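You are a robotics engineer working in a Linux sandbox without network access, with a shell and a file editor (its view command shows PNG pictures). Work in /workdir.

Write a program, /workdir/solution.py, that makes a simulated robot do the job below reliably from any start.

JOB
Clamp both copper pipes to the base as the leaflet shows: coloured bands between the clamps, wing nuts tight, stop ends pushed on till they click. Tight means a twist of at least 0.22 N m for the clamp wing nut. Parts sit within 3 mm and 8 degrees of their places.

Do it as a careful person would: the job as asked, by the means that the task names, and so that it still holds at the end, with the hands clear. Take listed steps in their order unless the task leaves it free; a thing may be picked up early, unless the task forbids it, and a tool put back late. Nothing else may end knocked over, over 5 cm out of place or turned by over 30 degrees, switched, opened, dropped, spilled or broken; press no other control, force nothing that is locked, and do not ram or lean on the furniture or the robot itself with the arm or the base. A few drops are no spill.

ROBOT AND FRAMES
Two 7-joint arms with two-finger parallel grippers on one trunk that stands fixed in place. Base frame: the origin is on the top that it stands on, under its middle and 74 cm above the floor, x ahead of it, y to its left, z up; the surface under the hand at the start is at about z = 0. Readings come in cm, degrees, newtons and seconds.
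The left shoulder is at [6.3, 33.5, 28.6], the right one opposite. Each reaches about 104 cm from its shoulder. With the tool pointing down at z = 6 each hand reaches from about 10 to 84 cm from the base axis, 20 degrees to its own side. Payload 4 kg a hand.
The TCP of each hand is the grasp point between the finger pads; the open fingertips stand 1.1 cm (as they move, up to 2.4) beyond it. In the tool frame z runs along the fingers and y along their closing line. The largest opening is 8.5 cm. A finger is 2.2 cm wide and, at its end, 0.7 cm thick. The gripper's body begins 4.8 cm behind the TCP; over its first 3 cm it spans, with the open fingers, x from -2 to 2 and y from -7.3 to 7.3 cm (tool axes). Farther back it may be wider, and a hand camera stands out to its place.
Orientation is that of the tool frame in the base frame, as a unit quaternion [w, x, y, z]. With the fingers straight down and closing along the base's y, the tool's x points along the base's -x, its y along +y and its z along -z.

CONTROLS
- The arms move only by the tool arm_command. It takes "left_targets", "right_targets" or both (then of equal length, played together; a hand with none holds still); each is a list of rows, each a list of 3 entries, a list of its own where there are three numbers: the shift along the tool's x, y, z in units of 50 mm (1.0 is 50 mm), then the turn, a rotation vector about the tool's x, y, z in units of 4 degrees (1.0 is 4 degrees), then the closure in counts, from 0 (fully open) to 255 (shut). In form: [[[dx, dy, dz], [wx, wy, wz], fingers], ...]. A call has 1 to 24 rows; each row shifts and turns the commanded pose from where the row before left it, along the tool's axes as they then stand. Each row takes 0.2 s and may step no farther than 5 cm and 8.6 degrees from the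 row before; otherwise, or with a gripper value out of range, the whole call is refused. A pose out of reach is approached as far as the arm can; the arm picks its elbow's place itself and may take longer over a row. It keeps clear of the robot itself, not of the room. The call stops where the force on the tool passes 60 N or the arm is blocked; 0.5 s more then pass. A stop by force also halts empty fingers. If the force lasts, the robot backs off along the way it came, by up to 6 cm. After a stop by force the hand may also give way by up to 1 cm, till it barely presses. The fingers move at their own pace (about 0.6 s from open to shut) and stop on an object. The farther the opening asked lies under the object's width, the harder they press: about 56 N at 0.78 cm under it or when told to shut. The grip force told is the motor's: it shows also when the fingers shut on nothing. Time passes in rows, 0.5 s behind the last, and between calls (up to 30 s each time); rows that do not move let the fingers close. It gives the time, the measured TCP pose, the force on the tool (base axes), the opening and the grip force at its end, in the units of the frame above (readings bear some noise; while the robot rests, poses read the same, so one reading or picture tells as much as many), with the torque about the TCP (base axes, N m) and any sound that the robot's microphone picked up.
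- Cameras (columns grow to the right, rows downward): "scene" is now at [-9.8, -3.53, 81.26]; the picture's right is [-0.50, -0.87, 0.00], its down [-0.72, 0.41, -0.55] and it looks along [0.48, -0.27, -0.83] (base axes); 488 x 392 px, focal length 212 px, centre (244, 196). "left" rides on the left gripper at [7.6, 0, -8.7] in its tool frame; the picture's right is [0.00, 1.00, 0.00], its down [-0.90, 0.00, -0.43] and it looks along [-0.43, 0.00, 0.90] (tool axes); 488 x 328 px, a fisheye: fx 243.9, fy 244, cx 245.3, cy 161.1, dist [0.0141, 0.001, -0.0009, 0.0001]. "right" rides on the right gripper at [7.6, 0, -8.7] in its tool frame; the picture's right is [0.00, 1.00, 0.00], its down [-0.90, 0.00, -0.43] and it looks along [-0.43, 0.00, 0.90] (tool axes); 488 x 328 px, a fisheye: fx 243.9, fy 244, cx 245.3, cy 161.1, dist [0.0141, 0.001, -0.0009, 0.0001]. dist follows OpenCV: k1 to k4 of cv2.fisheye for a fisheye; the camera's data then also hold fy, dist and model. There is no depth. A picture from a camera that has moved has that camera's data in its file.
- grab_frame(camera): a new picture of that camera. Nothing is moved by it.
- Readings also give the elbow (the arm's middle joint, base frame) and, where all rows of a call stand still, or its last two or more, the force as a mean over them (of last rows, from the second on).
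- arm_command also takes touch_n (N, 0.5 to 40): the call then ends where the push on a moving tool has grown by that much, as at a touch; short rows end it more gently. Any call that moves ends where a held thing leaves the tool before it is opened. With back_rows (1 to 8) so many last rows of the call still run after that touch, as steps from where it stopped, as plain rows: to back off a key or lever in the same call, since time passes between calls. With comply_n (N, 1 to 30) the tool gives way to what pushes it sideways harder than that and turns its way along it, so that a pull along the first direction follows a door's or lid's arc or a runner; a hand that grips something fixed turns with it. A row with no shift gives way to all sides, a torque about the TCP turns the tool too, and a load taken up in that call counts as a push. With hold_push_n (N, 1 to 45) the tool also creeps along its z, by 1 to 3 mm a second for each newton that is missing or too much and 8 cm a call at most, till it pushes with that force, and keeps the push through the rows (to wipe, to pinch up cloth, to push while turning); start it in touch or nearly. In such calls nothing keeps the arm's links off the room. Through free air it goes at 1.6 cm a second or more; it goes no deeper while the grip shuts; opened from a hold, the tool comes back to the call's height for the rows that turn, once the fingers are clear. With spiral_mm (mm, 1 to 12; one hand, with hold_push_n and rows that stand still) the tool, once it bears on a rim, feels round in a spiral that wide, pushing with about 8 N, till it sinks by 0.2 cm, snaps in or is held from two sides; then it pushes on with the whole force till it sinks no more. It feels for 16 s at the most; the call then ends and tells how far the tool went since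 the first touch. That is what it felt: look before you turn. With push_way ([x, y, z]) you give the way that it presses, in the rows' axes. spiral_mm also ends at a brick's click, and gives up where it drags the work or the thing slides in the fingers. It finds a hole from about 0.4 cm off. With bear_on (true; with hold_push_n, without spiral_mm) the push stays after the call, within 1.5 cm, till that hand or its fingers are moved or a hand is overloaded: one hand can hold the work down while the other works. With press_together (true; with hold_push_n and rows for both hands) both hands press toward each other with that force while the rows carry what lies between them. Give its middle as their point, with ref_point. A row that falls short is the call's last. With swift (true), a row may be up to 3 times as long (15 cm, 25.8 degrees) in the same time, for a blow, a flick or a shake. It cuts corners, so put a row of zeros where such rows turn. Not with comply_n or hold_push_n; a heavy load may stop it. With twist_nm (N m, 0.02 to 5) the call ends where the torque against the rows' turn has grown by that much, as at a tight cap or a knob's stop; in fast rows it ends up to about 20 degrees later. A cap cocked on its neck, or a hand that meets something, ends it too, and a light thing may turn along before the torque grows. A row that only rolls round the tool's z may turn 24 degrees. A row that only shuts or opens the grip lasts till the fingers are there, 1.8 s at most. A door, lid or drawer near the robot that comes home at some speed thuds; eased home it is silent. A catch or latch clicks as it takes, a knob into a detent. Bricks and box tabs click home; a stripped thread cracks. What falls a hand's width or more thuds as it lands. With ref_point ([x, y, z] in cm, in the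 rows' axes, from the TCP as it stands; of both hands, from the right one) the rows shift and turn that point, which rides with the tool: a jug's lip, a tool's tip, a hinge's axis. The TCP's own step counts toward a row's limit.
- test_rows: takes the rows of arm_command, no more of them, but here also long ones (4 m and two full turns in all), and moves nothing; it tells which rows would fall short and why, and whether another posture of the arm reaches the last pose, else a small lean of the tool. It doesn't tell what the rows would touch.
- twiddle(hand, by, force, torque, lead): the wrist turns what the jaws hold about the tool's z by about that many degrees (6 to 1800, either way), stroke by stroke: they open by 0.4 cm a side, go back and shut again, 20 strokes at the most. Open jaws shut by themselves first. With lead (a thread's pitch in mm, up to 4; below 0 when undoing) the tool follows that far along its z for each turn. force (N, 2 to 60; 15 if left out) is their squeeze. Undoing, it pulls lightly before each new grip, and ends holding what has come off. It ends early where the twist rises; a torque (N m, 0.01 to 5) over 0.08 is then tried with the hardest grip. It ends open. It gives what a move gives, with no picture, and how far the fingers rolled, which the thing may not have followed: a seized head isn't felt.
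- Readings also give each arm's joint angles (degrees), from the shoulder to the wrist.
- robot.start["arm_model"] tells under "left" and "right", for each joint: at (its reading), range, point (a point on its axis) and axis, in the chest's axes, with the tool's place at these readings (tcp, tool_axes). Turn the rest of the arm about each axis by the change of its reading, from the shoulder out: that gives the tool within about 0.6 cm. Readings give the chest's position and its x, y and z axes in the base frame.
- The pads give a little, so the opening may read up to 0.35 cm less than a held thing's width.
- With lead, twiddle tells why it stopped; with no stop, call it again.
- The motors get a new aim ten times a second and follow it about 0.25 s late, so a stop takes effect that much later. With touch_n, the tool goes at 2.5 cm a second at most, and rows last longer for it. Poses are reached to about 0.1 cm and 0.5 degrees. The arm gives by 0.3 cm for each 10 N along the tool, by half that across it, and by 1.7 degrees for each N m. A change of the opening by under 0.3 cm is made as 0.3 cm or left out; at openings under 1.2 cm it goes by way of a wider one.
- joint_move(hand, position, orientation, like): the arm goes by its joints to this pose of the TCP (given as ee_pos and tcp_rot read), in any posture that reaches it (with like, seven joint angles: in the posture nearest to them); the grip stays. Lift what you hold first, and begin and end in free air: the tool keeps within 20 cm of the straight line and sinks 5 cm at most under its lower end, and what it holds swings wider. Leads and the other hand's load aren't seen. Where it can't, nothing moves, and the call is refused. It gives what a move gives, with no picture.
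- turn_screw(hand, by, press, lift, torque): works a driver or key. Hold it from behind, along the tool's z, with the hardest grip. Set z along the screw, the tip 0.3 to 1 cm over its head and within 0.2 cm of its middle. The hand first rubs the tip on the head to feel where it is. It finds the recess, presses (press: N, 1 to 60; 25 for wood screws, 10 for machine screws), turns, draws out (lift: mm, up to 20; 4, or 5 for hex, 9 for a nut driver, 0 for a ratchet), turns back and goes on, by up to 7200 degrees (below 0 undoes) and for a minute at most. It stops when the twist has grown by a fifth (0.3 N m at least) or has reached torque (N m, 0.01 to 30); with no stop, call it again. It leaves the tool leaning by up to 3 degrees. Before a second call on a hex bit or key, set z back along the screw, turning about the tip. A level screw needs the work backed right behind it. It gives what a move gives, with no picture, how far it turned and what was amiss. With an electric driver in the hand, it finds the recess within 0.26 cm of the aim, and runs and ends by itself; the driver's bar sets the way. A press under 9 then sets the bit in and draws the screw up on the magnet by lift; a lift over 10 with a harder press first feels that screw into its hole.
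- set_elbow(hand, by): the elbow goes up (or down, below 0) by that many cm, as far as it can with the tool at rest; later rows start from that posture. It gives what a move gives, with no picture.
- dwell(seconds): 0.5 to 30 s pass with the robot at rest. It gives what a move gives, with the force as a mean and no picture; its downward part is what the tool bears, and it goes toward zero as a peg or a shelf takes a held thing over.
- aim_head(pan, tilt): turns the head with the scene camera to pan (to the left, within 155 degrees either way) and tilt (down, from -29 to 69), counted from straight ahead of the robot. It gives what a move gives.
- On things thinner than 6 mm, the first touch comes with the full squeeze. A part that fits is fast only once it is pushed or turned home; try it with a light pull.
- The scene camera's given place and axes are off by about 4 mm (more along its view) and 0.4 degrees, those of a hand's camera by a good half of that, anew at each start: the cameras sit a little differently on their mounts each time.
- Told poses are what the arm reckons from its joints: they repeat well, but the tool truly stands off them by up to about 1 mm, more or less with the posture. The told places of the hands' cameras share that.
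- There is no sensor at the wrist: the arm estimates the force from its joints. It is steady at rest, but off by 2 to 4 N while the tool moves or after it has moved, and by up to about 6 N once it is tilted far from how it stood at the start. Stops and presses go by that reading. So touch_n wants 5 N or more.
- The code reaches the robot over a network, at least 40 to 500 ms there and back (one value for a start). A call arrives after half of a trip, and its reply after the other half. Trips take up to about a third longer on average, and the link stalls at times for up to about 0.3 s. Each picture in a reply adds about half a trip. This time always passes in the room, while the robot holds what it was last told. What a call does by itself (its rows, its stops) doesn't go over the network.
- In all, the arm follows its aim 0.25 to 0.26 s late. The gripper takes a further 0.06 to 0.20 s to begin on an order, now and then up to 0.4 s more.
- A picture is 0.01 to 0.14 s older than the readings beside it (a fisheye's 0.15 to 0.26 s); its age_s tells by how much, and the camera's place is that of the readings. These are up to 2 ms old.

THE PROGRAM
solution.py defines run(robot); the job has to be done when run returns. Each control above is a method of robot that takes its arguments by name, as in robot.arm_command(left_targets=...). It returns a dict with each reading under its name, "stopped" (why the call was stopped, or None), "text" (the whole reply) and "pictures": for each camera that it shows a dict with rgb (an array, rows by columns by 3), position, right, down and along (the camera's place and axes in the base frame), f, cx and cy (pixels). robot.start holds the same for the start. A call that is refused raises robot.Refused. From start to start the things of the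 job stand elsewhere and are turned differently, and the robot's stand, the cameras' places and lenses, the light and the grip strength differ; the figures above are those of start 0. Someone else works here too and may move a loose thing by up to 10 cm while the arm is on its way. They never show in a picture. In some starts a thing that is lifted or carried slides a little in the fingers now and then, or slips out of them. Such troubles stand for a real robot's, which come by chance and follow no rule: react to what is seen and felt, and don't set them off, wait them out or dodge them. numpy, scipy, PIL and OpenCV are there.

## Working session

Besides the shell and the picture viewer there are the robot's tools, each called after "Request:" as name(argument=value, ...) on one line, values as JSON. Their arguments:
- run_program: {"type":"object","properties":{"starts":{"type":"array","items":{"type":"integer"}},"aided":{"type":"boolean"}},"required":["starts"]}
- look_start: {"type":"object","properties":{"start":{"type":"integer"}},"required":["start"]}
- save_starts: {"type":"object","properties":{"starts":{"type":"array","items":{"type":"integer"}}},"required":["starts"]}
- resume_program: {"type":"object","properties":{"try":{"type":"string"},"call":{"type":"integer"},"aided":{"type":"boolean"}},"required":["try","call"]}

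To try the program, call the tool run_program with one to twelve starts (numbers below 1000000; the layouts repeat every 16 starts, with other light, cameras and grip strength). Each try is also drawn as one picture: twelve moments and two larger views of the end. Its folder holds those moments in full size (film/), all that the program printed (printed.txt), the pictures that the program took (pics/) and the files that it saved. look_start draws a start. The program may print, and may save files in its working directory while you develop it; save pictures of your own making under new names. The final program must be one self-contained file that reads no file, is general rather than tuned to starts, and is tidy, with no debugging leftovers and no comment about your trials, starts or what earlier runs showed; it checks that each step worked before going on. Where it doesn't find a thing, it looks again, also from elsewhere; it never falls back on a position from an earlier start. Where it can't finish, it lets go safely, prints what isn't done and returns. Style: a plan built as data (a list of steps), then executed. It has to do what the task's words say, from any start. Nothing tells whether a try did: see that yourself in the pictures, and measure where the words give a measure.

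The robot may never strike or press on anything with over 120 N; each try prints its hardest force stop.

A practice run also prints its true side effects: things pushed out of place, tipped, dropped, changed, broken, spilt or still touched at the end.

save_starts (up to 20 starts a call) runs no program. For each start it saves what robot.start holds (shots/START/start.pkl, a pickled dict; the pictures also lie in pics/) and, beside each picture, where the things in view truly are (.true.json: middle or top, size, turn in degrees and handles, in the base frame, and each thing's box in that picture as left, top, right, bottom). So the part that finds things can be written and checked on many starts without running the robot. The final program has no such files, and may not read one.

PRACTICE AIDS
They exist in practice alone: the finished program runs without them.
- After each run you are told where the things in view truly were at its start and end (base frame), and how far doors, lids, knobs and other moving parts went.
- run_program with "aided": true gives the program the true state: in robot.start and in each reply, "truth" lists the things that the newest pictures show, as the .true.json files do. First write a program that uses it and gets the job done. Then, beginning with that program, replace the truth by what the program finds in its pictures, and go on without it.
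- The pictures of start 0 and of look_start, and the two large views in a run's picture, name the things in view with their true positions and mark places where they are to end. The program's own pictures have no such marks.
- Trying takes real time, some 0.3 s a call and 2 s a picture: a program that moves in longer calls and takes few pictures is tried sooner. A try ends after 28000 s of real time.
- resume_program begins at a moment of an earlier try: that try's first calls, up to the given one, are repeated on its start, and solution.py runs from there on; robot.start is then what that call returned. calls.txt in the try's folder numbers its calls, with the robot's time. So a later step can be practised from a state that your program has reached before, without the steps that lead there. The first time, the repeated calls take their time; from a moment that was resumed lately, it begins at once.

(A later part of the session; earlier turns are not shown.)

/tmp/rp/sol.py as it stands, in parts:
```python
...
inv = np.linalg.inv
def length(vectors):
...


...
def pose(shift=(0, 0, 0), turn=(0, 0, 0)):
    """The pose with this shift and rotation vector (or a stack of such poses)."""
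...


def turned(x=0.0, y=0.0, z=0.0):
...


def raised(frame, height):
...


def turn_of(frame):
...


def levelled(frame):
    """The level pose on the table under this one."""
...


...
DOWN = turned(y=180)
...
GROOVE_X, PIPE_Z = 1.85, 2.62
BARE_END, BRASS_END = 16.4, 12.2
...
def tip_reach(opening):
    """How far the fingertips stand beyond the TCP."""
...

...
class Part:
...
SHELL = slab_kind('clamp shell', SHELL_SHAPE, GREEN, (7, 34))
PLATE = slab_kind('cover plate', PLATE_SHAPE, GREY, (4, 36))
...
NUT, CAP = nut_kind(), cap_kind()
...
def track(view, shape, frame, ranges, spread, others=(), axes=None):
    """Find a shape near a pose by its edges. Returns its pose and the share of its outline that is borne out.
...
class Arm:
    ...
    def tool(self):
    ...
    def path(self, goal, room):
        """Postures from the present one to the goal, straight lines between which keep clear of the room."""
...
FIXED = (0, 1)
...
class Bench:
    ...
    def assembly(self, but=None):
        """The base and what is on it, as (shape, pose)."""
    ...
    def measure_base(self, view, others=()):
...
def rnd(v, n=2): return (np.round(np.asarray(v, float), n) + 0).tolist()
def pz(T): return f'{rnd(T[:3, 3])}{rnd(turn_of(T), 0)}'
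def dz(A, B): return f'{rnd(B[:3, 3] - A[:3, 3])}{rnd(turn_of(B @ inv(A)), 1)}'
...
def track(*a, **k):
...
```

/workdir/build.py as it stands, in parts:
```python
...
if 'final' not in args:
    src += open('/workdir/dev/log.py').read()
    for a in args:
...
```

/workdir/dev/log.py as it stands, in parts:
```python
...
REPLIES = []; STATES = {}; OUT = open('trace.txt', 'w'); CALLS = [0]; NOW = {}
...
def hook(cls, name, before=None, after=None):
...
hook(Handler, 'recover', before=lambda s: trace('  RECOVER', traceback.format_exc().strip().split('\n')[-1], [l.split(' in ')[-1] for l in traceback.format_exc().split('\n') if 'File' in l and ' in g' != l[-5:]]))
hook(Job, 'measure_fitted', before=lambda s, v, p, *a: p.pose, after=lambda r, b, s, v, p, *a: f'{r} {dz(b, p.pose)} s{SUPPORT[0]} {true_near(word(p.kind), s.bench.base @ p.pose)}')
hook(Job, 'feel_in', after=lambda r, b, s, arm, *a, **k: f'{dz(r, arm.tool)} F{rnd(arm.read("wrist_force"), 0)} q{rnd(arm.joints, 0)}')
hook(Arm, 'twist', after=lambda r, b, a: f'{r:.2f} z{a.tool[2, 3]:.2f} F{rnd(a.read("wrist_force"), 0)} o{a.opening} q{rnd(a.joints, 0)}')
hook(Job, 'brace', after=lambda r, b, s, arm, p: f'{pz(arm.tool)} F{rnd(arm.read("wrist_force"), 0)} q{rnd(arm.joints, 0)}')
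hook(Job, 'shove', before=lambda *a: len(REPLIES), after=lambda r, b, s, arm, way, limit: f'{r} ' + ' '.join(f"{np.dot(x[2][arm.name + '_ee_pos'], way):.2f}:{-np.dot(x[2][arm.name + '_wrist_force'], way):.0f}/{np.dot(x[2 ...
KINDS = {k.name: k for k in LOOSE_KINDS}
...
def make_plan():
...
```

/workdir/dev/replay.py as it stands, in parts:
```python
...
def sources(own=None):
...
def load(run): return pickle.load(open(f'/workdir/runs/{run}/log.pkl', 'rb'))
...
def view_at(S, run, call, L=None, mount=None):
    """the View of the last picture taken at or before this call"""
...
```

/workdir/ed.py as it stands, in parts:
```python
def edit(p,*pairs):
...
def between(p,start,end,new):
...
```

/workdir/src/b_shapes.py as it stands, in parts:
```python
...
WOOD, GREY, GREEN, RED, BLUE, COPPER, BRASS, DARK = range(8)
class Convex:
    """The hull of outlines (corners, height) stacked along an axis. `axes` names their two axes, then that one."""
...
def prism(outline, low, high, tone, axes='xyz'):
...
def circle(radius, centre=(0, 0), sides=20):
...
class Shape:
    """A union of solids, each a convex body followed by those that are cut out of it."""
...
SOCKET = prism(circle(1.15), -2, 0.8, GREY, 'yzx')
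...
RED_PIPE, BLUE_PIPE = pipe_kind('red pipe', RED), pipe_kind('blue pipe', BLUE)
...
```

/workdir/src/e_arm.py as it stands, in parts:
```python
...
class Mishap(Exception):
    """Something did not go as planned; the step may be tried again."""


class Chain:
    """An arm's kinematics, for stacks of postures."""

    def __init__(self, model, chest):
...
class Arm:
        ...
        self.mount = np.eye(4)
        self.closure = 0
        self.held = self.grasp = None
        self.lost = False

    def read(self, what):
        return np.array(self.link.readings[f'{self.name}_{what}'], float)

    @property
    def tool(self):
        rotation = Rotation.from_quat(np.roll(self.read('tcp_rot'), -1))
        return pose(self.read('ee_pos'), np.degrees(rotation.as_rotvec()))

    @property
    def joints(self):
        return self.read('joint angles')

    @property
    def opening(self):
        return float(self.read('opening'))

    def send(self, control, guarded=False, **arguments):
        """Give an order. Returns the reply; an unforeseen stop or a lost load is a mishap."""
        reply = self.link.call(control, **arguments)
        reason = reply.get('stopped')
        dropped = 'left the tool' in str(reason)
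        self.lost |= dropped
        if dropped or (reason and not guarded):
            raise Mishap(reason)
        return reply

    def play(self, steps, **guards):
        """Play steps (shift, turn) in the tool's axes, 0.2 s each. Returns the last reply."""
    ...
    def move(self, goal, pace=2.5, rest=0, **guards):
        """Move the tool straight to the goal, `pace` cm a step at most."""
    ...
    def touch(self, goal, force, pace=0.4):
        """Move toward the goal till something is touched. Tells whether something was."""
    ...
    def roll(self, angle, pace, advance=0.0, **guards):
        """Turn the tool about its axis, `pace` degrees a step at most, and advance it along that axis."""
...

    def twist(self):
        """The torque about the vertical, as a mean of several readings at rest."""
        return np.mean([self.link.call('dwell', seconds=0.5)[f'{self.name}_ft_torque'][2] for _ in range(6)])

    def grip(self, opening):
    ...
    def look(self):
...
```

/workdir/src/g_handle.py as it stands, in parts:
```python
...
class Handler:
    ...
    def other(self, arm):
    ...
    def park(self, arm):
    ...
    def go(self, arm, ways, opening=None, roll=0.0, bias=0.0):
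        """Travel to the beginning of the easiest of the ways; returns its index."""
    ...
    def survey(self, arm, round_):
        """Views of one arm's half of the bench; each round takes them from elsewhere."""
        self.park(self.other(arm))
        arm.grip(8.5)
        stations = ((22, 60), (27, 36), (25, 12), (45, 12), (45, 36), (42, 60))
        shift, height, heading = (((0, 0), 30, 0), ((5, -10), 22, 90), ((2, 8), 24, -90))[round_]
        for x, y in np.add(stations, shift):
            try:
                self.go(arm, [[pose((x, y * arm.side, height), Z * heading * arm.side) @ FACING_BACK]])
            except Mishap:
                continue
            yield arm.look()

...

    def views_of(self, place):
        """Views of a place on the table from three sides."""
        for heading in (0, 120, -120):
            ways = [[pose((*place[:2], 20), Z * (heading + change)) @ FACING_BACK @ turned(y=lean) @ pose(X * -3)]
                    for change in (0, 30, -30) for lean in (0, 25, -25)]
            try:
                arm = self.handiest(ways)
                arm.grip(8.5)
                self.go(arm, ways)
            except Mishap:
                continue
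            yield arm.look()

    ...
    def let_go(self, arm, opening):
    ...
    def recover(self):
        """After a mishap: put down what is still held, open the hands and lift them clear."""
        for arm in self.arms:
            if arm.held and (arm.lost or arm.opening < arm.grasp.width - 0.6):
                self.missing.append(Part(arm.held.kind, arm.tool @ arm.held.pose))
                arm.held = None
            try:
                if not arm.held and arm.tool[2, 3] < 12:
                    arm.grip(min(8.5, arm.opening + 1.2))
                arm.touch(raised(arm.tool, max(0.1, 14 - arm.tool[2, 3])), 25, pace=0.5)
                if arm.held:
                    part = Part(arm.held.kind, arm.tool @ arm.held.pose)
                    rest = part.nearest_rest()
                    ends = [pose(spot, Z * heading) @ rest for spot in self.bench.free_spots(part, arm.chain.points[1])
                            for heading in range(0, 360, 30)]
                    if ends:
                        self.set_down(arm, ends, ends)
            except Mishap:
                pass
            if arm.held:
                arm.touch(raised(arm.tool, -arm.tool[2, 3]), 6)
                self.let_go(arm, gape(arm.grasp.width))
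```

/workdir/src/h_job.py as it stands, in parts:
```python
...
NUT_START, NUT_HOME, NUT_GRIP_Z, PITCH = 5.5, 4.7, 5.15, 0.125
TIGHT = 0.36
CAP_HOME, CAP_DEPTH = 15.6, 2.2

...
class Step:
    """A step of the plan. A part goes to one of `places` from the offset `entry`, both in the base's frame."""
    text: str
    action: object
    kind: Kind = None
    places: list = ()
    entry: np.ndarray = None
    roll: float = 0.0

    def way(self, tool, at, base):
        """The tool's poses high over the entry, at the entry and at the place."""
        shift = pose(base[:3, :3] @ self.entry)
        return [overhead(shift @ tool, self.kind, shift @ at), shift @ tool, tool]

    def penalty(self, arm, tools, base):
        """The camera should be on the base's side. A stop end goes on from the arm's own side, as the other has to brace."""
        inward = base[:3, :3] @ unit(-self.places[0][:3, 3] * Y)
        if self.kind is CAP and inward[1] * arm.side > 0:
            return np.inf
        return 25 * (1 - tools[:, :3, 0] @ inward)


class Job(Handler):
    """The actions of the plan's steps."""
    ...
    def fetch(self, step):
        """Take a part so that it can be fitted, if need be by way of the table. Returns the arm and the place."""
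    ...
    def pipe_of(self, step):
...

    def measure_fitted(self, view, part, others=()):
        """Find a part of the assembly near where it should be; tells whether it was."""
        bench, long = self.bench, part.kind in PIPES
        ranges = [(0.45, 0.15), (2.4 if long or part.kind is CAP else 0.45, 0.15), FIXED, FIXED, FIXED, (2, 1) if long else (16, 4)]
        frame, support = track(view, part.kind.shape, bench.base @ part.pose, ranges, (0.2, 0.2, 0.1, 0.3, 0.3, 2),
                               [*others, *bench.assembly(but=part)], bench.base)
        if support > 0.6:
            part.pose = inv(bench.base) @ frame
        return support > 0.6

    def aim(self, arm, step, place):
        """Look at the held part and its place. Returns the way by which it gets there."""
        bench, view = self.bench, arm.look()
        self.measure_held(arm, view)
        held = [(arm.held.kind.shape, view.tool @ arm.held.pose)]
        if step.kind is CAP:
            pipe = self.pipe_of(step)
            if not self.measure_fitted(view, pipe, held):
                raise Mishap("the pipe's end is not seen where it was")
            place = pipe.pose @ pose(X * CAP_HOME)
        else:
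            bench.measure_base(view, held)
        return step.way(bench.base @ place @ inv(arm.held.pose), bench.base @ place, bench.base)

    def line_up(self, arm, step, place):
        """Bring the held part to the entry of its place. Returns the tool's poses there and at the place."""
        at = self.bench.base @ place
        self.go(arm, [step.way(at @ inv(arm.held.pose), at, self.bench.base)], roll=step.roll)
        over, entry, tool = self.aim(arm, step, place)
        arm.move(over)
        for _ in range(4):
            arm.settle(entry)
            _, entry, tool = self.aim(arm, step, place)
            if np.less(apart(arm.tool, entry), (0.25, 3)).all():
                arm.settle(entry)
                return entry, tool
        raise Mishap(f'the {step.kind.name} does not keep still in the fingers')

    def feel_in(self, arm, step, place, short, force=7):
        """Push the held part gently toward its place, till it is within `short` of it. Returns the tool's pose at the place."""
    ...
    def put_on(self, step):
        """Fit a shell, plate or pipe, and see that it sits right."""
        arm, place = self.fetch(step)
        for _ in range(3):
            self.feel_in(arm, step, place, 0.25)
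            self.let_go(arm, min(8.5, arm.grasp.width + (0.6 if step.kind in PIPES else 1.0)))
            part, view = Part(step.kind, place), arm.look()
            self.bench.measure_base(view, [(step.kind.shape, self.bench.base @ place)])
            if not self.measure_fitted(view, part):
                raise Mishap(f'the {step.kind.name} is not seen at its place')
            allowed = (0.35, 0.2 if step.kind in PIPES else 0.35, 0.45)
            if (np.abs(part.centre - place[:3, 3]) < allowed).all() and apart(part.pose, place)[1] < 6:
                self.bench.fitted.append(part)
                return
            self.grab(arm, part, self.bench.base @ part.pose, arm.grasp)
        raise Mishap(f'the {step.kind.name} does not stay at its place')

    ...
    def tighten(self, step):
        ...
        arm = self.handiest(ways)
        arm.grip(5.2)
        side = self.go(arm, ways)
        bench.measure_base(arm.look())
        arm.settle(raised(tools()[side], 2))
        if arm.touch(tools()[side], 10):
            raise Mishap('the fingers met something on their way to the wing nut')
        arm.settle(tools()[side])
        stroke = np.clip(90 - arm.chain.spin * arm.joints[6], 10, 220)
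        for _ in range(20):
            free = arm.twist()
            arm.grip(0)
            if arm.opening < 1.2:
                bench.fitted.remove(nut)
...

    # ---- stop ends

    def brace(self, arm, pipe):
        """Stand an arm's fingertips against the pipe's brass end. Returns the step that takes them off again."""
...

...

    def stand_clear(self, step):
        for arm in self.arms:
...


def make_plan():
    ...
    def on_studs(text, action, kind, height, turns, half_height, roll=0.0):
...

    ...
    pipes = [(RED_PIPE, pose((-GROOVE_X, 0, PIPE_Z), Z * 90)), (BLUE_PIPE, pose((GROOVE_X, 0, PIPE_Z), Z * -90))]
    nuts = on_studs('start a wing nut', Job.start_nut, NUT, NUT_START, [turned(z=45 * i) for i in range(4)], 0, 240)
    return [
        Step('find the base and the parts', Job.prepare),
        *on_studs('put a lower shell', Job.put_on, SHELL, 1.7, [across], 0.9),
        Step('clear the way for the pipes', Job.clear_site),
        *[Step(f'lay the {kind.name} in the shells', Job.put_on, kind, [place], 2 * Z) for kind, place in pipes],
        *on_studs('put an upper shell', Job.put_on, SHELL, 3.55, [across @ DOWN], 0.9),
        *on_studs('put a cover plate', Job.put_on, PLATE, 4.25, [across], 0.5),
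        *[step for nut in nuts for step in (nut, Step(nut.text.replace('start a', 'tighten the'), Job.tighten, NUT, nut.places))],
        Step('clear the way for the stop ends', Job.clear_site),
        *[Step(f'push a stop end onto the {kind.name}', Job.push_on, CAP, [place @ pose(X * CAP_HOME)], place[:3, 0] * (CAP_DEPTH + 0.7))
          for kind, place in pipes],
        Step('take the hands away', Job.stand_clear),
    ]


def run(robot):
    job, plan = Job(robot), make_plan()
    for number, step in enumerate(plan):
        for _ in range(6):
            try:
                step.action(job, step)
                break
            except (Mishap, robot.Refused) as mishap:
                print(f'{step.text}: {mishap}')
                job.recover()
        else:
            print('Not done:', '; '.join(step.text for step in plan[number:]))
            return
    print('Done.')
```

View /tmp/m.png

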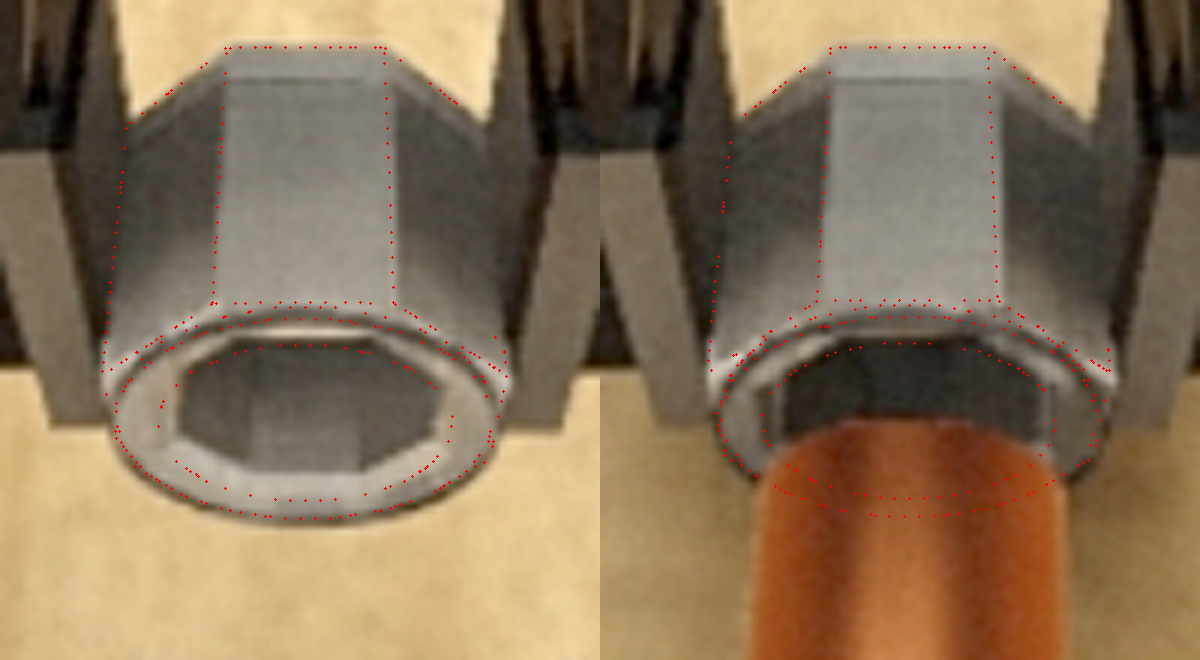

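```bash
cd /workdir; cat ed.py; python3 - <<'E'
from ed import *
between('src/b_shapes.py',"SOCKET = prism","COLUMNS =",'''SOCKET = [Convex([(circle(r, sides=8), x) for r, x in layers], GREY, 'yzx')
          for layers in (((1.29, -1.6), (1.06, -1.28)), ((1.06, -1.6), (1.06, 0.8)))]
CAP_SHAPE = Shape([Convex([(circle(r, sides=8), x) for r, x in ((1.55, -1.4), (1.55, 1.2), (1.33, 1.4))], GREY, 'yzx'), *SOCKET],
                  [prism(circle(1.5), -1.5, -1.4, GREY, 'yzx'), *SOCKET])

''')
E
grep -n -A8 '^SOCKET' src/b_shapes.py
cat > dev/t8.py <<'E'
import sys; sys.path.insert(0,'/workdir/dev')
from replay import *
S=sources(); run='029_start0'; L=load(run)
H0=S.pose((0,0,1.36))@S.DOWN
st=L['states'][15]; base=st['base']; pipe=[T for k,T,c in st['fitted'] if k=='red pipe'][0]
print('pipe',S.pz(pipe), 'base',S.pz(base), S.rnd(S.turn_of(base)))
for call in (533,541,546,550,555):
    v=view_at(S,run,call,L)
    for others in ([],[(S.RED_PIPE.shape,base@pipe)]):
      for ranges,spread in (([(1,.12),S.FIXED,(1,.12),S.FIXED,(20,4),S.FIXED],(.2,.1,.2,1,3,1)),([(1,.12),S.FIXED,(1,.12),S.FIXED,S.FIXED,S.FIXED],(.2,.1,.2,0,0,0))):
        f,s=S.track(v,S.CAP_SHAPE,v.tool@H0,ranges,spread,others,axes=v.tool)
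        print(call,S.dz(H0,S.inv(v.tool)@f),round(s,2),end=' | ')
    print()
E
python3 dev/t8.py | tr -d ,
```

```text
def edit(p,*pairs):
    p=p if p.startswith('/') else '/workdir/src/'+p; s=open(p).read()
    for a,b in pairs:
        assert s.count(a)==1,(a,s.count(a)); s=s.replace(a,b)
    open(p,'w').write(s)
def between(p,start,end,new):
    p='/workdir/src/'+p; s=open(p).read(); assert s.count(start)==1,(start,s.count(start)); i=s.index(start); j=s.index(end,i+1) if end else len(s)
    open(p,'w').write(s[:i]+new+s[j:])
100:SOCKET = prism(circle(1.15), -2, 0.8, GREY, 'yzx')
101-CAP_SHAPE = Shape([Convex([(circle(r, sides=8), x) for r, x in ((1.53, -1.4), (1.53, 1.2), (1.32, 1.4))], GREY, 'yzx'), SOCKET],
102-                  [prism(circle(1.47), -1.5, -1.4, GREY, 'yzx'), SOCKET])
103-
104-COLUMNS = ((4.9, (6, 33), 34), (4.9, (6, -33), 34), (5.6, (0, 0), 9))
105-TRUNK_SHAPE = Shape(*[[prism(circle(radius, centre), 0, height, GREY)] for radius, centre, height in COLUMNS],
106-                    [prism(grid((-6, 8), (-3, 3)), 6, 13, DARK)])
107-
108-
pipe [-1.91 -0.12 2.78][0.0 0.0 90.0] base [32.96 -18.0 0.03][0.0 -1.0 -1.0] [-0.21 -0.6 -0.6]
533 [0.2 -0.14 -0.2][-0.5 0.6 0.8] 0.9 | 533 [0.2 -0.15 -0.21][0.0 0.0 0.0] 0.89 | 533 [0.2 -0.14 -0.2][-0.5 0.6 0.8] 0.9 | 533 [0.2 -0.15 -0.21][0.0 0.0 0.0] 0.89 | 
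541 [0.09 -0.17 -0.15][-0.3 -0.8 1.7] 0.75 | 541 [0.05 -0.16 -0.1][0.0 0.0 0.0] 0.74 | 541 [0.12 -0.16 -0.16][-0.6 -0.3 1.2] 0.85 | 541 [-0.09 -0.16 0.02][0.0 0.0 0.0] 0.87 | 
546 [0.15 -0.16 -0.16][-0.6 -0.6 1.2] 0.8 | 546 [-0.09 -0.16 0.04][0.0 0.0 0.0] 0.77 | 546 [0.19 -0.16 -0.2][-0.7 -0.2 1.1] 0.85 | 546 [0.0 -0.16 -0.06][0.0 0.0 0.0] 0.9 | 
550 [0.19 -0.13 -0.22][0.6 -0.2 0.2] 0.81 | 550 [0.19 -0.12 -0.21][0.0 0.0 0.0] 0.79 | 550 [0.1 -0.13 -0.15][0.1 -0.4 0.9] 0.86 | 550 [0.18 -0.12 -0.21][0.0 0.0 0.0] 0.85 | 
555 [0.21 -0.14 -0.26][-0.4 -0.1 0.7] 0.78 | 555 [0.17 -0.14 -0.23][0.0 0.0 0.0] 0.77 | 555 [0.19 -0.14 -0.24][-0.6 -0.6 0.7] 0.85 | 555 [0.16 -0.15 -0.21][0.0 0.0 0.0] 0.84 | Traceback (most recent call last):
  File "<stdin>", line 2, in <module>
  File "/workdir/ed.py", line 7, in between
    p='/workdir/src/'+p; s=open(p).read(); assert s.count(start)==1,(start,s.count(start)); i=s.index(start); j=s.index(end,i+1) if end else len(s)
                           ~~~~^^^
FileNotFoundError: [Errno 2] No such file or directory: '/workdir/src/src/b_shapes.py'
```

```bash
cd /workdir; python3 - <<'E'
from ed import *
between('b_shapes.py',"SOCKET = prism","COLUMNS =",'''SOCKET = [Convex([(circle(r, sides=8), x) for r, x in layers], GREY, 'yzx')
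          for layers in (((1.29, -1.6), (1.06, -1.28)), ((1.06, -1.6), (1.06, 0.8)))]
CAP_SHAPE = Shape([Convex([(circle(r, sides=8), x) for r, x in ((1.55, -1.4), (1.55, 1.2), (1.33, 1.4))], GREY, 'yzx'), *SOCKET],
                  [prism(circle(1.5), -1.5, -1.4, GREY, 'yzx'), *SOCKET])

''')
E
python3 dev/t8.py | tr -d , | sed 's/\[0.0 0.0 0.0\]//g'; python3 dev/t7.py >/dev/null
```

```text
pipe [-1.91 -0.12 2.78][0.0 0.0 90.0] base [32.96 -18.0 0.03][0.0 -1.0 -1.0] [-0.21 -0.6 -0.6]
533 [0.12 -0.15 -0.1][-0.2 -0.1 0.7] 0.91 | 533 [0.13 -0.14 -0.11] 0.91 | 533 [0.12 -0.15 -0.1][-0.2 -0.1 0.7] 0.91 | 533 [0.13 -0.14 -0.11] 0.91 | 
541 [-0.02 -0.17 -0.01][-0.1 -0.4 0.5] 0.76 | 541 [-0.03 -0.16 0.01] 0.76 | 541 [-0.05 -0.17 0.01][-0.1 -0.5 0.5] 0.9 | 541 [0.0 -0.16 -0.03] 0.87 | 
546 [-0.02 -0.16 0.01][-0.3 -0.3 0.4] 0.77 | 546 [-0.01 -0.15 0.01] 0.76 | 546 [-0.03 -0.16 0.01][-0.3 -0.5 0.6] 0.87 | 546 [-0.01 -0.16 0.0] 0.84 | 
550 [0.02 -0.11 -0.04][-0.3 0.5 0.5] 0.82 | 550 [0.02 -0.1 -0.03] 0.8 | 550 [-0.02 -0.12 -0.02][-0.1 -0.8 1.0] 0.9 | 550 [0.03 -0.11 -0.05] 0.86 | 
555 [0.07 -0.16 -0.12][0.1 0.0 0.3] 0.75 | 555 [0.03 -0.15 -0.08] 0.74 | 555 [0.04 -0.15 -0.1][0.1 0.1 0.5] 0.84 | 555 [0.07 -0.15 -0.11] 0.85 | 
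```

View /tmp/m.png

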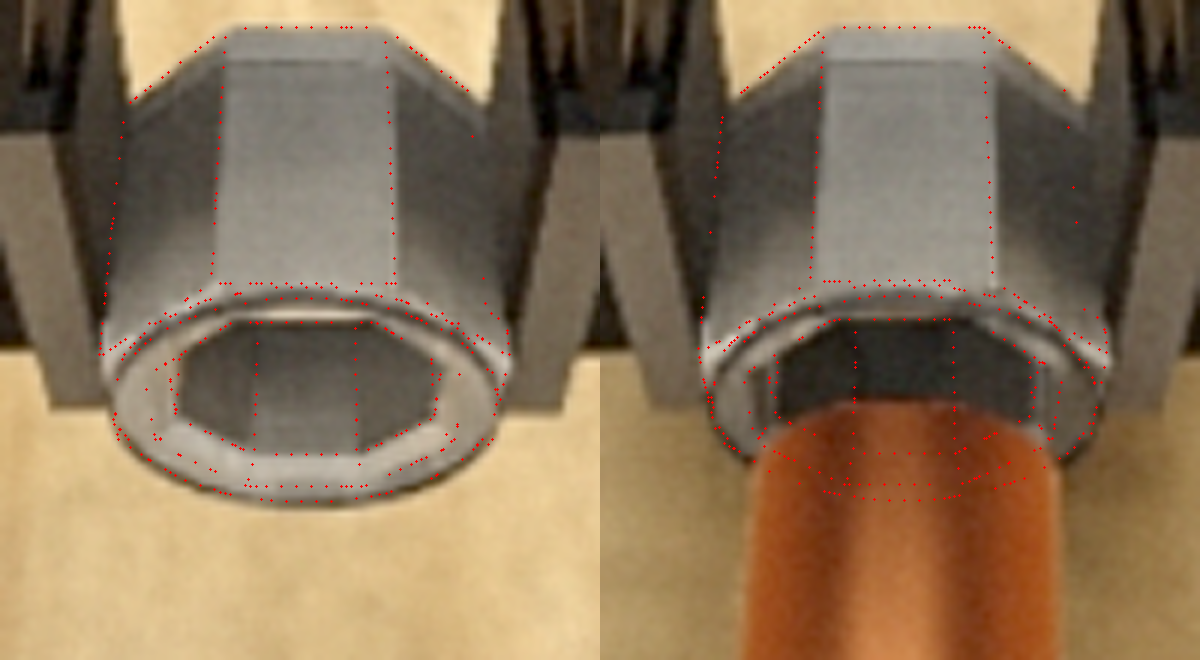

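```bash
cd /workdir; cp -r src /tmp/src_029; python3 - <<'E'
from ed import *
edit('e_arm.py',
('''    """Something did not go as planned; the step may be tried again."""
''','''    """Something did not go as planned; the step may be tried again."""


class Setback(Mishap):
    """What the step before has done did not last."""
'''),
('''    def send(self, control, guarded''','''    @property
    def twist(self):
        """The torque on the tool about the vertical."""
        return float(self.read('ft_torque')[2])

    def send(self, control, guarded'''),
('''    def twist(self):
        """The torque about the vertical, as a mean of several readings at rest."""
        return np.mean([self.link.call('dwell', seconds=0.5)[f'{self.name}_ft_torque'][2] for _ in range(6)])
''','''    def lift_elbow(self, height):
        """Bring an elbow that has sunk back up to this height."""
        if height - self.read('elbow')[2] > 4:
            self.send('set_elbow', True, hand=self.name, by=float(height - self.read('elbow')[2]))
'''))
edit('g_handle.py',
('''    def views_of(self, place):
        """Views of a place on the table from three sides."""''','''    def views_of(self, place, height=20):
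        """Views of a place on the table from three sides."""'''),
("pose((*place[:2], 20), Z","pose((*place[:2], height), Z"),
('''25, pace=0.5)
''','''25, pace=0.5)
                arm.lift_elbow(55)
'''),
('''            except Mishap:
                pass
''','''            except (Mishap, self.link.robot.Refused):
                pass
'''))
edit('h_job.py',
("TIGHT = 0.36\n","TIGHT = 0.55\n"),
("    roll: float = 0.0\n","    roll: float = 0.0\n    mishaps: int = 0\n"),
('''        ranges = [(0.45, 0.15), (2.4 if long or part.kind is CAP else 0.45, 0.15), FIXED, FIXED, FIXED, (2, 1) if long else (16, 4)]
        frame, support = track(view, part.kind.shape, bench.base @ part.pose, ranges, (0.2, 0.2, 0.1, 0.3, 0.3, 2),
                               [*others, *bench.assembly(but=part)], bench.base)
''','''        ranges = [(0.45, 0.15), (2.4 if long or part.kind is CAP else 0.45, 0.15), FIXED, FIXED, FIXED, (2, 1) if long else (16, 4)]
        if part.kind is CAP:
            ranges[4:] = (20, 10), FIXED
        spread = (0.2, 0.2, 0, 0, 0, 2) if clamped else (0.2, 0.2, 0.1, 0.3, 0.3, 2)
        frame, support = track(view, part.kind.shape, bench.base @ part.pose, ranges, spread,
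                               [*others, *bench.assembly(but=part)], bench.base)
'''),
("def measure_fitted(self, view, part, others=()):","def measure_fitted(self, view, part, others=(), clamped=False):"),
('''            if not self.measure_fitted(view, pipe, held):
''','''            bench.base, pipe.pose = levelled(bench.base), raised(levelled(pipe.pose), PIPE_Z)
            if not self.measure_fitted(view, pipe, held, clamped=True):
'''),
("(0.25, 3)).all()","(0.3, 5)).all()"),
('''    def aim(self, arm, step, place):''','''    def views_of_assembly(self, part):
        """Views of a part's place, each with the base measured in it; the first from a hand that is already there."""
        bench = self.bench
        at = (bench.base @ part.pose)[:3, 3]
        near = [arm.look() for arm in self.arms if length(arm.tool[:3, 3] - at) < 14 and part.kind is not CAP]
        for view in itertools.chain(near, self.views_of((at + bench.base[:3, 3]) / 2, 16)):
            try:
                bench.measure_base(view, [(part.kind.shape, bench.base @ part.pose)])
            except Mishap:
                continue
            yield view

    def is_there(self, part):
        return any(self.measure_fitted(view, part) for view in self.views_of_assembly(part))

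    def aim(self, arm, step, place):'''),
('''            part, view = Part(step.kind, place), arm.look()
            self.bench.measure_base(view, [(step.kind.shape, self.bench.base @ place)])
            if not self.measure_fitted(view, part):
''','''            part = Part(step.kind, place)
            if not self.is_there(part):
'''))
between('h_job.py',"        stroke = np.clip(90 - arm.chain.spin * arm.joints[6], 10, 220)\n        for _ in range(20):","    # ---- stop ends",'''        elbow = arm.read('elbow')[2]
        for _ in range(22):
            before, free = arm.tool, arm.twist
            arm.grip(0)
            if arm.opening < 1.2:
                bench.fitted.remove(nut)
                raise Setback('the wing nut is not on its stud')
            across = arm.opening > 2.2
            stroke = np.clip(90 - arm.chain.spin * arm.joints[6], 10, 220)
            drawn = not across and arm.roll(stroke, 7.5, twist_nm=0.45).get('stopped') and self.draw_up(arm, free)
            nut.pose = nut.pose @ turned(z=-turn_of(inv(before) @ arm.tool)[2])
            borne = arm.twist
            arm.grip(5.2)
            if drawn and borne - arm.twist > 0.7 * TIGHT:
                nut.pose[2, 3] = NUT_HOME
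                self.let_go(arm, 5.2)
                bench.measure_base(arm.look())
                return
            arm.roll(-90 if across else -180, 12)
            arm.lift_elbow(elbow)
        raise Mishap('the wing nut does not get tight')

    def draw_up(self, arm, free):
        """Turn on in small steps till the twist has grown well past what is asked for. Tells whether it did."""
        for _ in range(12):
            arm.roll(5, 2.5)
            if arm.twist - free > TIGHT:
                return True
        return False

''')
between('h_job.py',"    def brace(self, arm, pipe):","    def stand_clear",'''    def touch_end(self, arm, ends, way, costs=0.0):
        """Bring the fingertips against a face along `way`, at the easiest of the tool poses `ends`."""
        back = pose(-0.9 * way)
        arm.grip(0.6)
        tool = ends[self.go(arm, [[raised(back @ tool, 8), tool] for tool in ends], bias=costs)]
        if arm.touch(back @ tool, 10) or not arm.touch(inv(back) @ tool, 6, pace=0.15):
            raise Mishap("the fingers do not meet the pipe's end where they should")

    def shove(self, arm, pipe, limit):
        """Push toward the pipe till a click is heard or the force reaches the limit, the other hand bracing its brass end."""
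        helper, frame = self.other(arm), self.bench.base @ pipe.pose
        way, end = -frame[:3, 0], frame @ pose((-BRASS_END - 1.1, 0, -1.1))
        ends = [end @ turned(y=lean) @ DOWN @ turned(z=half_turn) @ pose(Z * -tip_reach(0))
                for lean in (0, -12) for half_turn in (0, 180)]
        self.touch_end(helper, ends, -way, np.repeat((0, 20), 2))
        helper.move(pose(-0.25 * way) @ helper.tool)
        start, sent = arm.tool, 0.0
        rest, step = arm.read('wrist_force'), 0.2 * way @ start[:3, :3]
        while sent < 8 and not self.clicked() and (rest - arm.read('wrist_force')) @ way < limit:
            arm.play([(step, 0 * X)] * 2 + [(0 * X, 0 * X)] * 2)
            sent += 0.4
        slack = sent - (arm.tool - start)[:3, 3] @ way
        arm.play([(step * -slack, 0 * X)] * 5)
        helper.move(pose(2 * way) @ helper.tool, pace=0.5)
        helper.move(raised(helper.tool, 8))

    def clicked(self):
        return 'snap' in self.link.heard or 'click' in self.link.heard

    def push_on(self, step):
        """Set a stop end on its pipe and push it on as far as the grip allows."""
        arm, place = self.fetch(step)
        self.link.heard = ''
        self.feel_in(arm, step, place, CAP_DEPTH - 0.3, force=8)
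        self.shove(arm, self.pipe_of(step), 38)
        self.let_go(arm, 4.4)

    def press_home(self, step):
        """See that a stop end is home on its pipe; one that has not clicked is pressed on with the fingertips."""
        bench, pipe = self.bench, self.pipe_of(step)
        for pressed in range(3):
            cap = Part(CAP, pipe.pose @ pose(X * CAP_HOME))
            if not self.is_there(cap):
                self.missing.append(Part(CAP, bench.base @ cap.pose))
                raise Setback('the stop end is not on its pipe')
            short = (inv(pipe.pose) @ cap.pose)[0, 3] - CAP_HOME
            if short < (0.6 if self.clicked() else 0.25 if pressed else -np.inf):
                bench.fitted.append(cap)
                return
            face = raised(levelled(bench.base @ pipe.pose), PIPE_Z) @ pose(X * (CAP_HOME + short + CAP_SHAPE.high[0]))
            arm = max(self.arms, key=lambda arm: arm.side * face[1, 0])
            self.park(self.other(arm))
            self.touch_end(arm, [face @ turned(y=lean) @ DOWN @ pose((-1.1, 0, -tip_reach(0))) for lean in (45, 35, 25)],
                           -face[:3, 0], (0, 30, 60))
            self.shove(arm, pipe, 48)
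            arm.move(pose(1.5 * face[:3, 0]) @ arm.tool)
            arm.move(raised(arm.tool, 8))
        raise Mishap('the stop end does not click')

''')
between('h_job.py',"    nuts = on_studs(",None,'''    nuts = on_studs('start a wing nut', Job.start_nut, NUT, NUT_START, [turned(z=45 * i) for i in range(4)], 0, 240)
    nut_steps = [step for number, nut in enumerate(nuts, 1)
                 for step in (nut, Step(f'tighten the wing nut on stud {number}', Job.tighten, NUT, nut.places))]
    cap_steps = [Step(f'{text} the {kind.name}', action, CAP, [place @ pose(X * CAP_HOME)], place[:3, 0] * (CAP_DEPTH + 0.7))
                 for kind, place in pipes
                 for text, action in (('push a stop end onto', Job.push_on), ('see the stop end home on', Job.press_home))]
    return [
        Step('find the base and the parts', Job.prepare),
        *on_studs('put a lower shell', Job.put_on, SHELL, 1.7, [across], 0.9),
        Step('clear the way for the pipes', Job.clear_site),
        *[Step(f'lay the {kind.name} in the shells', Job.put_on, kind, [place], 2 * Z) for kind, place in pipes],
        *on_studs('put an upper shell', Job.put_on, SHELL, 3.55, [across @ DOWN], 0.9),
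        *on_studs('put a cover plate', Job.put_on, PLATE, 4.25, [across], 0.5),
        *nut_steps,
        Step('clear the way for the stop ends', Job.clear_site),
        *cap_steps,
        Step('take the hands away', Job.stand_clear),
    ]


def run(robot):
    job, plan, number = Job(robot), make_plan(), 0
    while number < len(plan):
        step = plan[number]
        try:
            step.action(job, step)
            number += 1
        except (Mishap, robot.Refused) as mishap:
            print(f'{step.text}: {mishap}')
            job.recover()
            step.mishaps += 1
            number -= isinstance(mishap, Setback)
            if step.mishaps == 6:
                print('Not done:', '; '.join(step.text for step in plan[number:]))
                return
    print('Done.')
''')
edit('/workdir/dev/log.py',
('''hook(Arm, 'twist', after=lambda r, b, a: f'{r:.2f} z{a.tool[2, 3]:.2f} F{rnd(a.read("wrist_force"), 0)} o{a.opening} q{rnd(a.joints, 0)}')
''','''hook(Job, 'draw_up', before=lambda *a: len(REPLIES), after=lambda r, b, s, a, free: f'{r} free {free} ' + ' '.join(f"{x[2][a.name + '_ft_torque'][2]}" for x in REPLIES[b:]) + f' o{a.opening} q{rnd(a.joints, 0)}')
'''),
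("hook(Job, 'brace', after=lambda r, b, s, arm, p:","hook(Job, 'touch_end', after=lambda r, b, s, arm, *a:"),
("before=lambda s, v, p, *a: p.pose, after=lambda r, b, s, v, p, *a:","before=lambda s, v, p, *a, **k: p.pose, after=lambda r, b, s, v, p, *a, **k:"),
('''after=lambda r, b, s, arm, way, limit: f'{r} ' + ' '.join(f"{np.dot(x[2][arm.name + '_ee_pos'], way):.2f}:{-np.dot(x[2][arm.name + '_wrist_force'], way):.0f}/{np.dot(x[2][s.other(arm).name + '_wrist_force'], way):.0f}" for x in REPLIES[b:]))''',
'''after=lambda r, b, s, arm, pipe, limit: f'{s.clicked()} ' + ' '.join(f"{x[2][arm.name + '_ee_pos'][1]:.1f}:{x[2][arm.name + '_wrist_force'][1]:.0f}/{x[2][s.other(arm).name + '_wrist_force'][1]:.0f}" for x in REPLIES[b:] if arm.name + '_targets' in x[1]))'''))
E
python3 build.py from=028_start0:10
```

```text
resume at call 437 t None
1869 lines
```

```bash
cd /workdir; python3 build.py
```

```text
1868 lines
```

Request:
run_program(starts=[0,5,7], aided=true)

```text
start 0: the program did not end by itself; ended at 1434 s after 747 calls; force stops 0; side effects: none; picture: runs/030_start0/film.png
truly, at the start (base frame, cm): clamp shell middle [12.1, -13.3, 0.9], turned 170.0 degrees; clamp shell middle [21.2, 11.6, 0.9], turned -66.0 degrees; clamp cover plate middle [28.6, 2.2, 0.5], turned -2.0 degrees; clamp shell middle [33.4, -55.0, 0.9], turned -123.0 degrees; clamp shell middle [15.3, -42.8, 0.9], turned -63.0 degrees; clamp cover plate middle [20.8, -18.2, 0.5], turned 31.0 degrees; red banded pipe middle [45.6, -2.4, 1.9], turned -96.0 degrees; blue banded pipe middle [47.8, -38.0, 1.9], turned -110.0 degrees; clamp wing nut middle [34.5, 6.7, 0.6], turned -150.0 degrees; clamp wing nut middle [32.3, -43.1, 0.6], turned 5.0 degrees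; pipe stop end middle [14.6, -5.9, 1.5], turned 73.0 degrees; pipe stop end middle [17.3, -29.1, 1.5], turned 124.0 degrees; blue pipe holder middle [47.7, -38.3, 0.8], turned -110.0 degrees; red pipe holder middle [45.6, -2.1, 0.8], turned -96.0 degrees; grey parts bin middle [64.0, -66.0, 3.0], turned -90.0 degrees; pipe run leaflet middle [67.2, -21.6, 13.3], turned -94.0 degrees
truly, at the end (base frame, cm): clamp shell middle [32.7, -12.3, 1.7], turned 90.0 degrees; clamp shell middle [32.8, -24.2, 3.5], turned -90.0 degrees; clamp cover plate middle [32.8, -24.4, 4.2], turned -90.0 degrees; clamp shell middle [32.8, -24.2, 1.7], turned -90.0 degrees; clamp shell middle [32.7, -12.2, 3.5], turned 90.0 degrees; clamp cover plate middle [32.8, -12.3, 4.2], turned 91.0 degrees; red banded pipe middle [30.9, -16.2, 2.6], turned -180.0 degrees; blue banded pipe middle [34.6, -20.4, 2.6], turned 165.0 degrees; clamp wing nut middle [32.9, -24.3, 5.8], turned -134.0 degrees; clamp wing nut middle [32.8, -12.3, 5.8], turned -57.0 degrees; pipe stop end middle [30.9, -2.7, 2.6], turned 94.0 degrees; pipe stop end middle [17.3, -29.1, 1.5], turned 124.0 degrees; clamp base middle [32.8, -18.3, 2.8], turned -89.0 degrees; red pipe holder middle [45.7, -2.1, 0.8], turned -96.0 degrees; blue pipe holder middle [47.7, -38.3, 0.8], turned -110.0 degrees; pipe run leaflet middle [67.2, -21.6, 13.3], turned -94.0 degrees
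put an upper shell on stud 1: the fingers did not close on the clamp shell as they should

start 5: the program ran to its end; ended at 1839 s after 798 calls; force stops 0; side effects: none; picture: runs/030_start5/film.png
truly, at the start (base frame, cm): 
truly, at the end (base frame, cm): clamp shell middle [32.9, 27.1, 1.7], turned 91.0 degrees; clamp shell middle [32.9, 27.1, 3.5], turned 91.0 degrees; clamp cover plate middle [33.1, 15.2, 4.2], turned 91.0 degrees; clamp shell middle [33.1, 15.2, 1.7], turned -89.0 degrees; clamp shell middle [33.1, 15.2, 3.5], turned 91.0 degrees; clamp cover plate middle [33.0, 27.1, 4.2], turned 90.0 degrees; red banded pipe middle [31.2, 23.2, 2.6], turned 14.0 degrees; blue banded pipe middle [34.8, 18.9, 2.6], turned 0.0 degrees; clamp wing nut middle [33.0, 27.1, 5.8], turned 15.0 degrees; clamp wing nut middle [33.2, 15.1, 5.8], turned -118.0 degrees; pipe stop end middle [31.0, 36.7, 2.6], turned 47.0 degrees; pipe stop end middle [35.0, 5.3, 2.6], turned 74.0 degrees; red pipe holder middle [49.6, 40.0, 0.8], turned -103.0 degrees
put a cover plate on stud 1: the fingers did not close on the cover plate as they should
Done.

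start 7: the program ran to its end; ended at 374 s after 193 calls; force stops 0; side effects: none; picture: runs/030_start7/film.png
truly, at the start (base frame, cm): 
truly, at the end (base frame, cm): 
put a lower shell on stud 1: the fingers did not close on the clamp shell as they should
lay the red pipe in the shells: the red pipe cannot be taken as it lies
lay the red pipe in the shells: the red pipe cannot be taken as it lies
lay the red pipe in the shells: the red pipe cannot be taken as it lies
lay the red pipe in the shells: the red pipe cannot be taken as it lies
dev: gave up
```

```bash
cd /workdir; ls runs/030_start0; tail -3 runs/030_start0/calls.txt; cat runs/030_start0/printed.txt | tail -3; G='STEP|RECOVER|draw_up|shove|touch_end|REFUSED|END|snap' python3 tr.py 030_start0 380 | cut -c1-260; python3 tr.py 030_start0 715; echo; G='draw_up|shove|touch_end|RECOVER|END|snap' python3 tr.py 030_start5
```

```text
calls.txt
film
film.png
pics
printed.txt
solution.py
trace.txt
745 1432.2 s joint_move
746 1433.5 s dwell
747 1433.6 s grab_frame
put an upper shell on stud 1: the fingers did not close on the clamp shell as they should
392 STEP 10 start a wing nut on stud 1 cpu 114
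450 STEP 11 tighten the wing nut on stud 1 cpu 152
528 draw_up True free .12 .49 .53 .52 .41 .5 .45 .27 .31 .53 .58 .43 .8 o1.68 q[54 58 -25 60 23 66 87]
533 STEP 12 start a wing nut on stud 2 cpu 154
607 STEP 13 tighten the wing nut on stud 2 cpu 191
684 draw_up True free -.12 .2 .29 .31 .42 .38 .19 .18 .13 .42 .43 .25 .48 o1.68 q[24 28 -19 124 18 30 37]
689 STEP 14 clear the way for the stop ends cpu 193
689 STEP 15 push a stop end onto the red pipe cpu 193
722 touch_end [30.64 -31.73 3.87][-122 -120 -13] F[1 -3 2] q[-28 32 -21 142 -7 10 106]
734 * arm_command None snap
737 shove True -1:5/-8 -1.1:12/-8 -1.6:10/-8 -1.7:15/-8 -1.7:21/-8 -1.9:26/-8 -2:29/-10 -2.1:32/-12 -2.2:34/-14 -2.3:34/-16 -3:33/-20 -2.8:1/-17
739 STEP 16 see the stop end home on the red pipe cpu 202
747 STEP 17 push a stop end onto the blue pipe cpu 203
718 feel_in [-.03 1.54 -.09][.6 -.1 -.1] F[-1 -1 0] q[56 40 0 107 5 37 30] cpu 3
722 touch_end [30.64 -31.73 3.87][-122 -120 -13] F[1 -3 2] q[-28 32 -21 142 -7 10 106]
734 * arm_command None snap
737 shove True -1:5/-8 -1.1:12/-8 -1.6:10/-8 -1.7:15/-8 -1.7:21/-8 -1.9:26/-8 -2:29/-10 -2.1:32/-12 -2.2:34/-14 -2.3:34/-16 -3:33/-20 -2.8:1/-17
739 STEP 16 see the stop end home on the red pipe cpu 202
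747 base [.15 -.26 -.01][0 -.7 .4] s0.99 at [32.86 -18.35 -.01]
747 fitted True [-.01 .11 .09][-.1 .2 -.4] s0.9 TRUE [30.9 -2.7 2.6] 94 91
747 STEP 17 push a stop end onto the blue pipe cpu 203
747 choose end [17.3 -29.2 1.6] up[0 0 1] .92


318 RECOVER the fingers did not close on the cover plate as they should ['run' 'action' 'put_on' 'fetch' 'take' 'grab']
522 draw_up True free -.03 .51 .44 .68 o1.61 q[57 28 33 129 -30 30 -56]
659 draw_up True free -.21 .15 .29 .34 .26 .45 o1.65 q[70 61 11 49 -10 71 -57]
722 touch_end [31.39 8.35 3.94][-126 -128 1] F[0 -1 2] q[56 43 -3 97 2 40 31]
731 * arm_command None snap
734 shove True 39.2:8/-3 38.8:8/-3 38.7:14/-3 38.5:16/-5 38.3:20/-8 38.1:25/-11 37.7:23/-14 37.3:25/-14 37.5:2/-11
779 touch_end [34.69 34.29 3.94][128 -126 0] F[0 4 -2] q[-4 29 -2 136 3 15 89]
784 * arm_command None snap
787 shove True 4.2:-6/6 4.2:-13/8 4.4:-18/7 4.9:-16/8 4.9:-1/7
798 END cpu 366
```

```bash
cd /workdir; python3 tr.py 030_start7 0 175 | cut -c1-200
```

```text
0 STEP 0 find the base and the parts cpu 0
57 base [-.54 -.06 -.7][.6 .1 -.3] s1 at [32.78 21.89 -.72]
71 base [-.27 .09 -.29][.3 .2 .3] s0.98 at [32.83 22.12 -.29]
71 look_around base [32.87 22.03 0][0 0 0] mounts ['[.11 .16 -.24][0 0 0]' '[.11 -.04 -.81][0 0 0]']
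end [18 15.1 1.6] up[0 0 1] .83
shell [15.5 28.6 .9] up[0 0 1] .90
pipe [46.5 34.7 1.9] up[0 0 1] .91
nut [60.1 36.6 1] up[-.9 0 -.4] .69
nut [46.7 28.8 1] up[-.9 0 -.4] .54
end [25.3 38.2 1.5] up[0 0 1] .85
shell [24.8 46.4 .9] up[0 0 -1] .91
nut [47.8 47.4 1] up[-.9 0 -.4] .53
plate [38.9 42 .5] up[0 0 1] .91
nut [23 59.6 1] up[-.9 0 -.4] .88
shell [32.8 4.2 .9] up[0 0 1] .96
nut [37.3 -4.9 1] up[-.9 0 -.4] .91
shell [26.3 -2.7 .9] up[0 0 -1] .95
pipe [45.6 6.8 1.9] up[0 0 1] .84
plate [37.8 -24.8 .5] up[0 0 1] .93 cpu 20
71 STEP 1 put a lower shell on stud 1 cpu 20
71 choose shell [32.8 4.2 .9] up[0 0 1] .96 cpu 4
79 inspect right shell [32.7 4.2 .9] up[0 0 1] .97 moved [.1 .1]
85 RECOVER the fingers did not close on the clamp shell as they should ['run' 'action' 'put_on' 'fetch' 'take' 'grab']
88 STEP 1 put a lower shell on stud 1 cpu 29
88 choose shell [32.7 4.2 .9] up[0 0 1] .97 cpu 5
92 inspect right shell [25.9 5.4 .9] up[0 0 1] .95 moved [6.9 .2]
96 inspect right shell [25.9 5.3 .9] up[0 0 1] .98 moved [.1 .1]
107 take right lean 0 open 6.73 q[61 30 -1 105 1 46 51] final cpu 7
110 held [.02 .11 .01][-.1 -.2 .5] s0.88 at [32.91 16.08 10.87]
110 base [.25 .08 -.05][-.2 -.1 -.2] s0.99 at [33.12 22.12 -.05]
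116 held [.02 -.01 -.02][.2 .4 .1] s0.9 at [33.04 16.16 7.12]
116 base [-.02 -.01 .06][0 .1 0] s0.99 at [33.1 22.11 .01]
119 * arm_command stopped in row 1 (right hand): it sank and bears again or is held fro
119 feel_in [.02 -.39 -.01][.5 0 -.5] F[0 2 0] q[59 51 -3 82 3 47 27]
123 base [.06 -.26 -.04][-.1 .2 -.5] s0.99 at [33.16 21.85 -.03]
123 fitted True [.05 -.14 -.08][-.2 0 .2] s1
123 STEP 2 put a lower shell on stud 2 cpu 44
123 choose shell [15.5 28.6 .9] up[0 0 1] .90 cpu 4
127 inspect right shell [15.7 28.4 .9] up[0 0 1] .97 moved [.3 .4]
136 take right lean 15 open 6.73 q[78 45 4 77 -18 50 -120] final cpu 4
139 held [-.07 -.05 -.09][.4 .7 .2] s0.88 at [33.32 27.93 11.01]
139 base [-.07 -.14 -.01][.7 -.1 -.1] s0.99 at [33.09 21.71 -.04]
147 held [.01 -.02 .04][0 .1 .4] s0.84 at [33.17 27.69 7.06]
147 base [.03 0 .04][.3 0 -.1] s0.99 at [33.12 21.71 0]
150 * arm_command stopped in row 1 (right hand): it sank and bears again or is held fro
150 feel_in [-.1 .14 -.04][-.8 0 -.3] F[2 -3 0] q[62 55 -1 74 -11 37 -145]
154 base [.02 -.01 -.04][.2 -.4 0] s0.99 at [33.13 21.69 -.04]
154 fitted True [-.08 .11 -.1][-.2 .1 0] s0.98
154 STEP 3 clear the way for the pipes cpu 56
161 inspect left plate [38.8 42 .5] up[0 0 1] .87 moved [.1 .6]
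170 take left lean 15 open 7.49 q[-10 29 -2 110 9 55 20] stage [37 56 0] cpu 7
175 set_down plate [37 56 .5] up[0 0 1] .70
175 STEP 4 lay the red pipe in the shells cpu 63
175 choose pipe [46.5 34.7 1.9] up[0 0 1] .91
```

```bash
cd /workdir; free -m; cat /sys/fs/cgroup/memory.max /sys/fs/cgroup/memory.peak 2>/dev/null; cat /sys/fs/cgroup/memory.events 2>/dev/null; dmesg 2>/dev/null | tail -3; python3 tr.py 030_start7 175 186 | cut -c1-160; G='STEP 1[5-9]|take|set_down' python3 tr.py 030_start5 660; python3 pic.py 2 1.2 030_start7:182 :190
```

```text
               total        used        free      shared  buff/cache   available
Mem:            3984         264        3786          13         116        3720
Swap:              0           0           0
175 set_down plate [37 56 .5] up[0 0 1] .70
175 STEP 4 lay the red pipe in the shells cpu 63
175 choose pipe [46.5 34.7 1.9] up[0 0 1] .91
178 inspect left pipe [46.5 34.5 1.9] up[0 0 1] .87 moved [.2 .3]
178 RECOVER the red pipe cannot be taken as it lies ['run' 'action' 'put_on' 'fetch' 'take']
180 STEP 4 lay the red pipe in the shells cpu 65
180 choose pipe [46.5 34.5 1.9] up[0 0 1] .63
183 inspect left pipe [46.4 34.5 1.9] up[0 0 1] .81 moved [.1 .6]
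183 RECOVER the red pipe cannot be taken as it lies ['run' 'action' 'put_on' 'fetch' 'take']
185 STEP 4 lay the red pipe in the shells cpu 66
185 choose pipe [46.4 34.5 1.9] up[0 0 1] .63
664 STEP 15 push a stop end onto the red pipe cpu 193
679 take right lean 15 open 3.04 q[73 59 4 45 -16 68 -122] stage [17 7 2] cpu 155
687 set_down end [17 7 1.5] up[0 0 1] .70
703 take left lean 15 open 3.04 q[41 27 -29 117 8 54 151] final cpu 4
736 STEP 16 see the stop end home on the red pipe cpu 357
743 STEP 17 push a stop end onto the blue pipe cpu 359
758 take right lean 15 open 3.04 q[54 40 -46 102 44 40 -28] final
789 STEP 18 see the stop end home on the blue pipe cpu 364
796 STEP 19 take the hands away cpu 366
```

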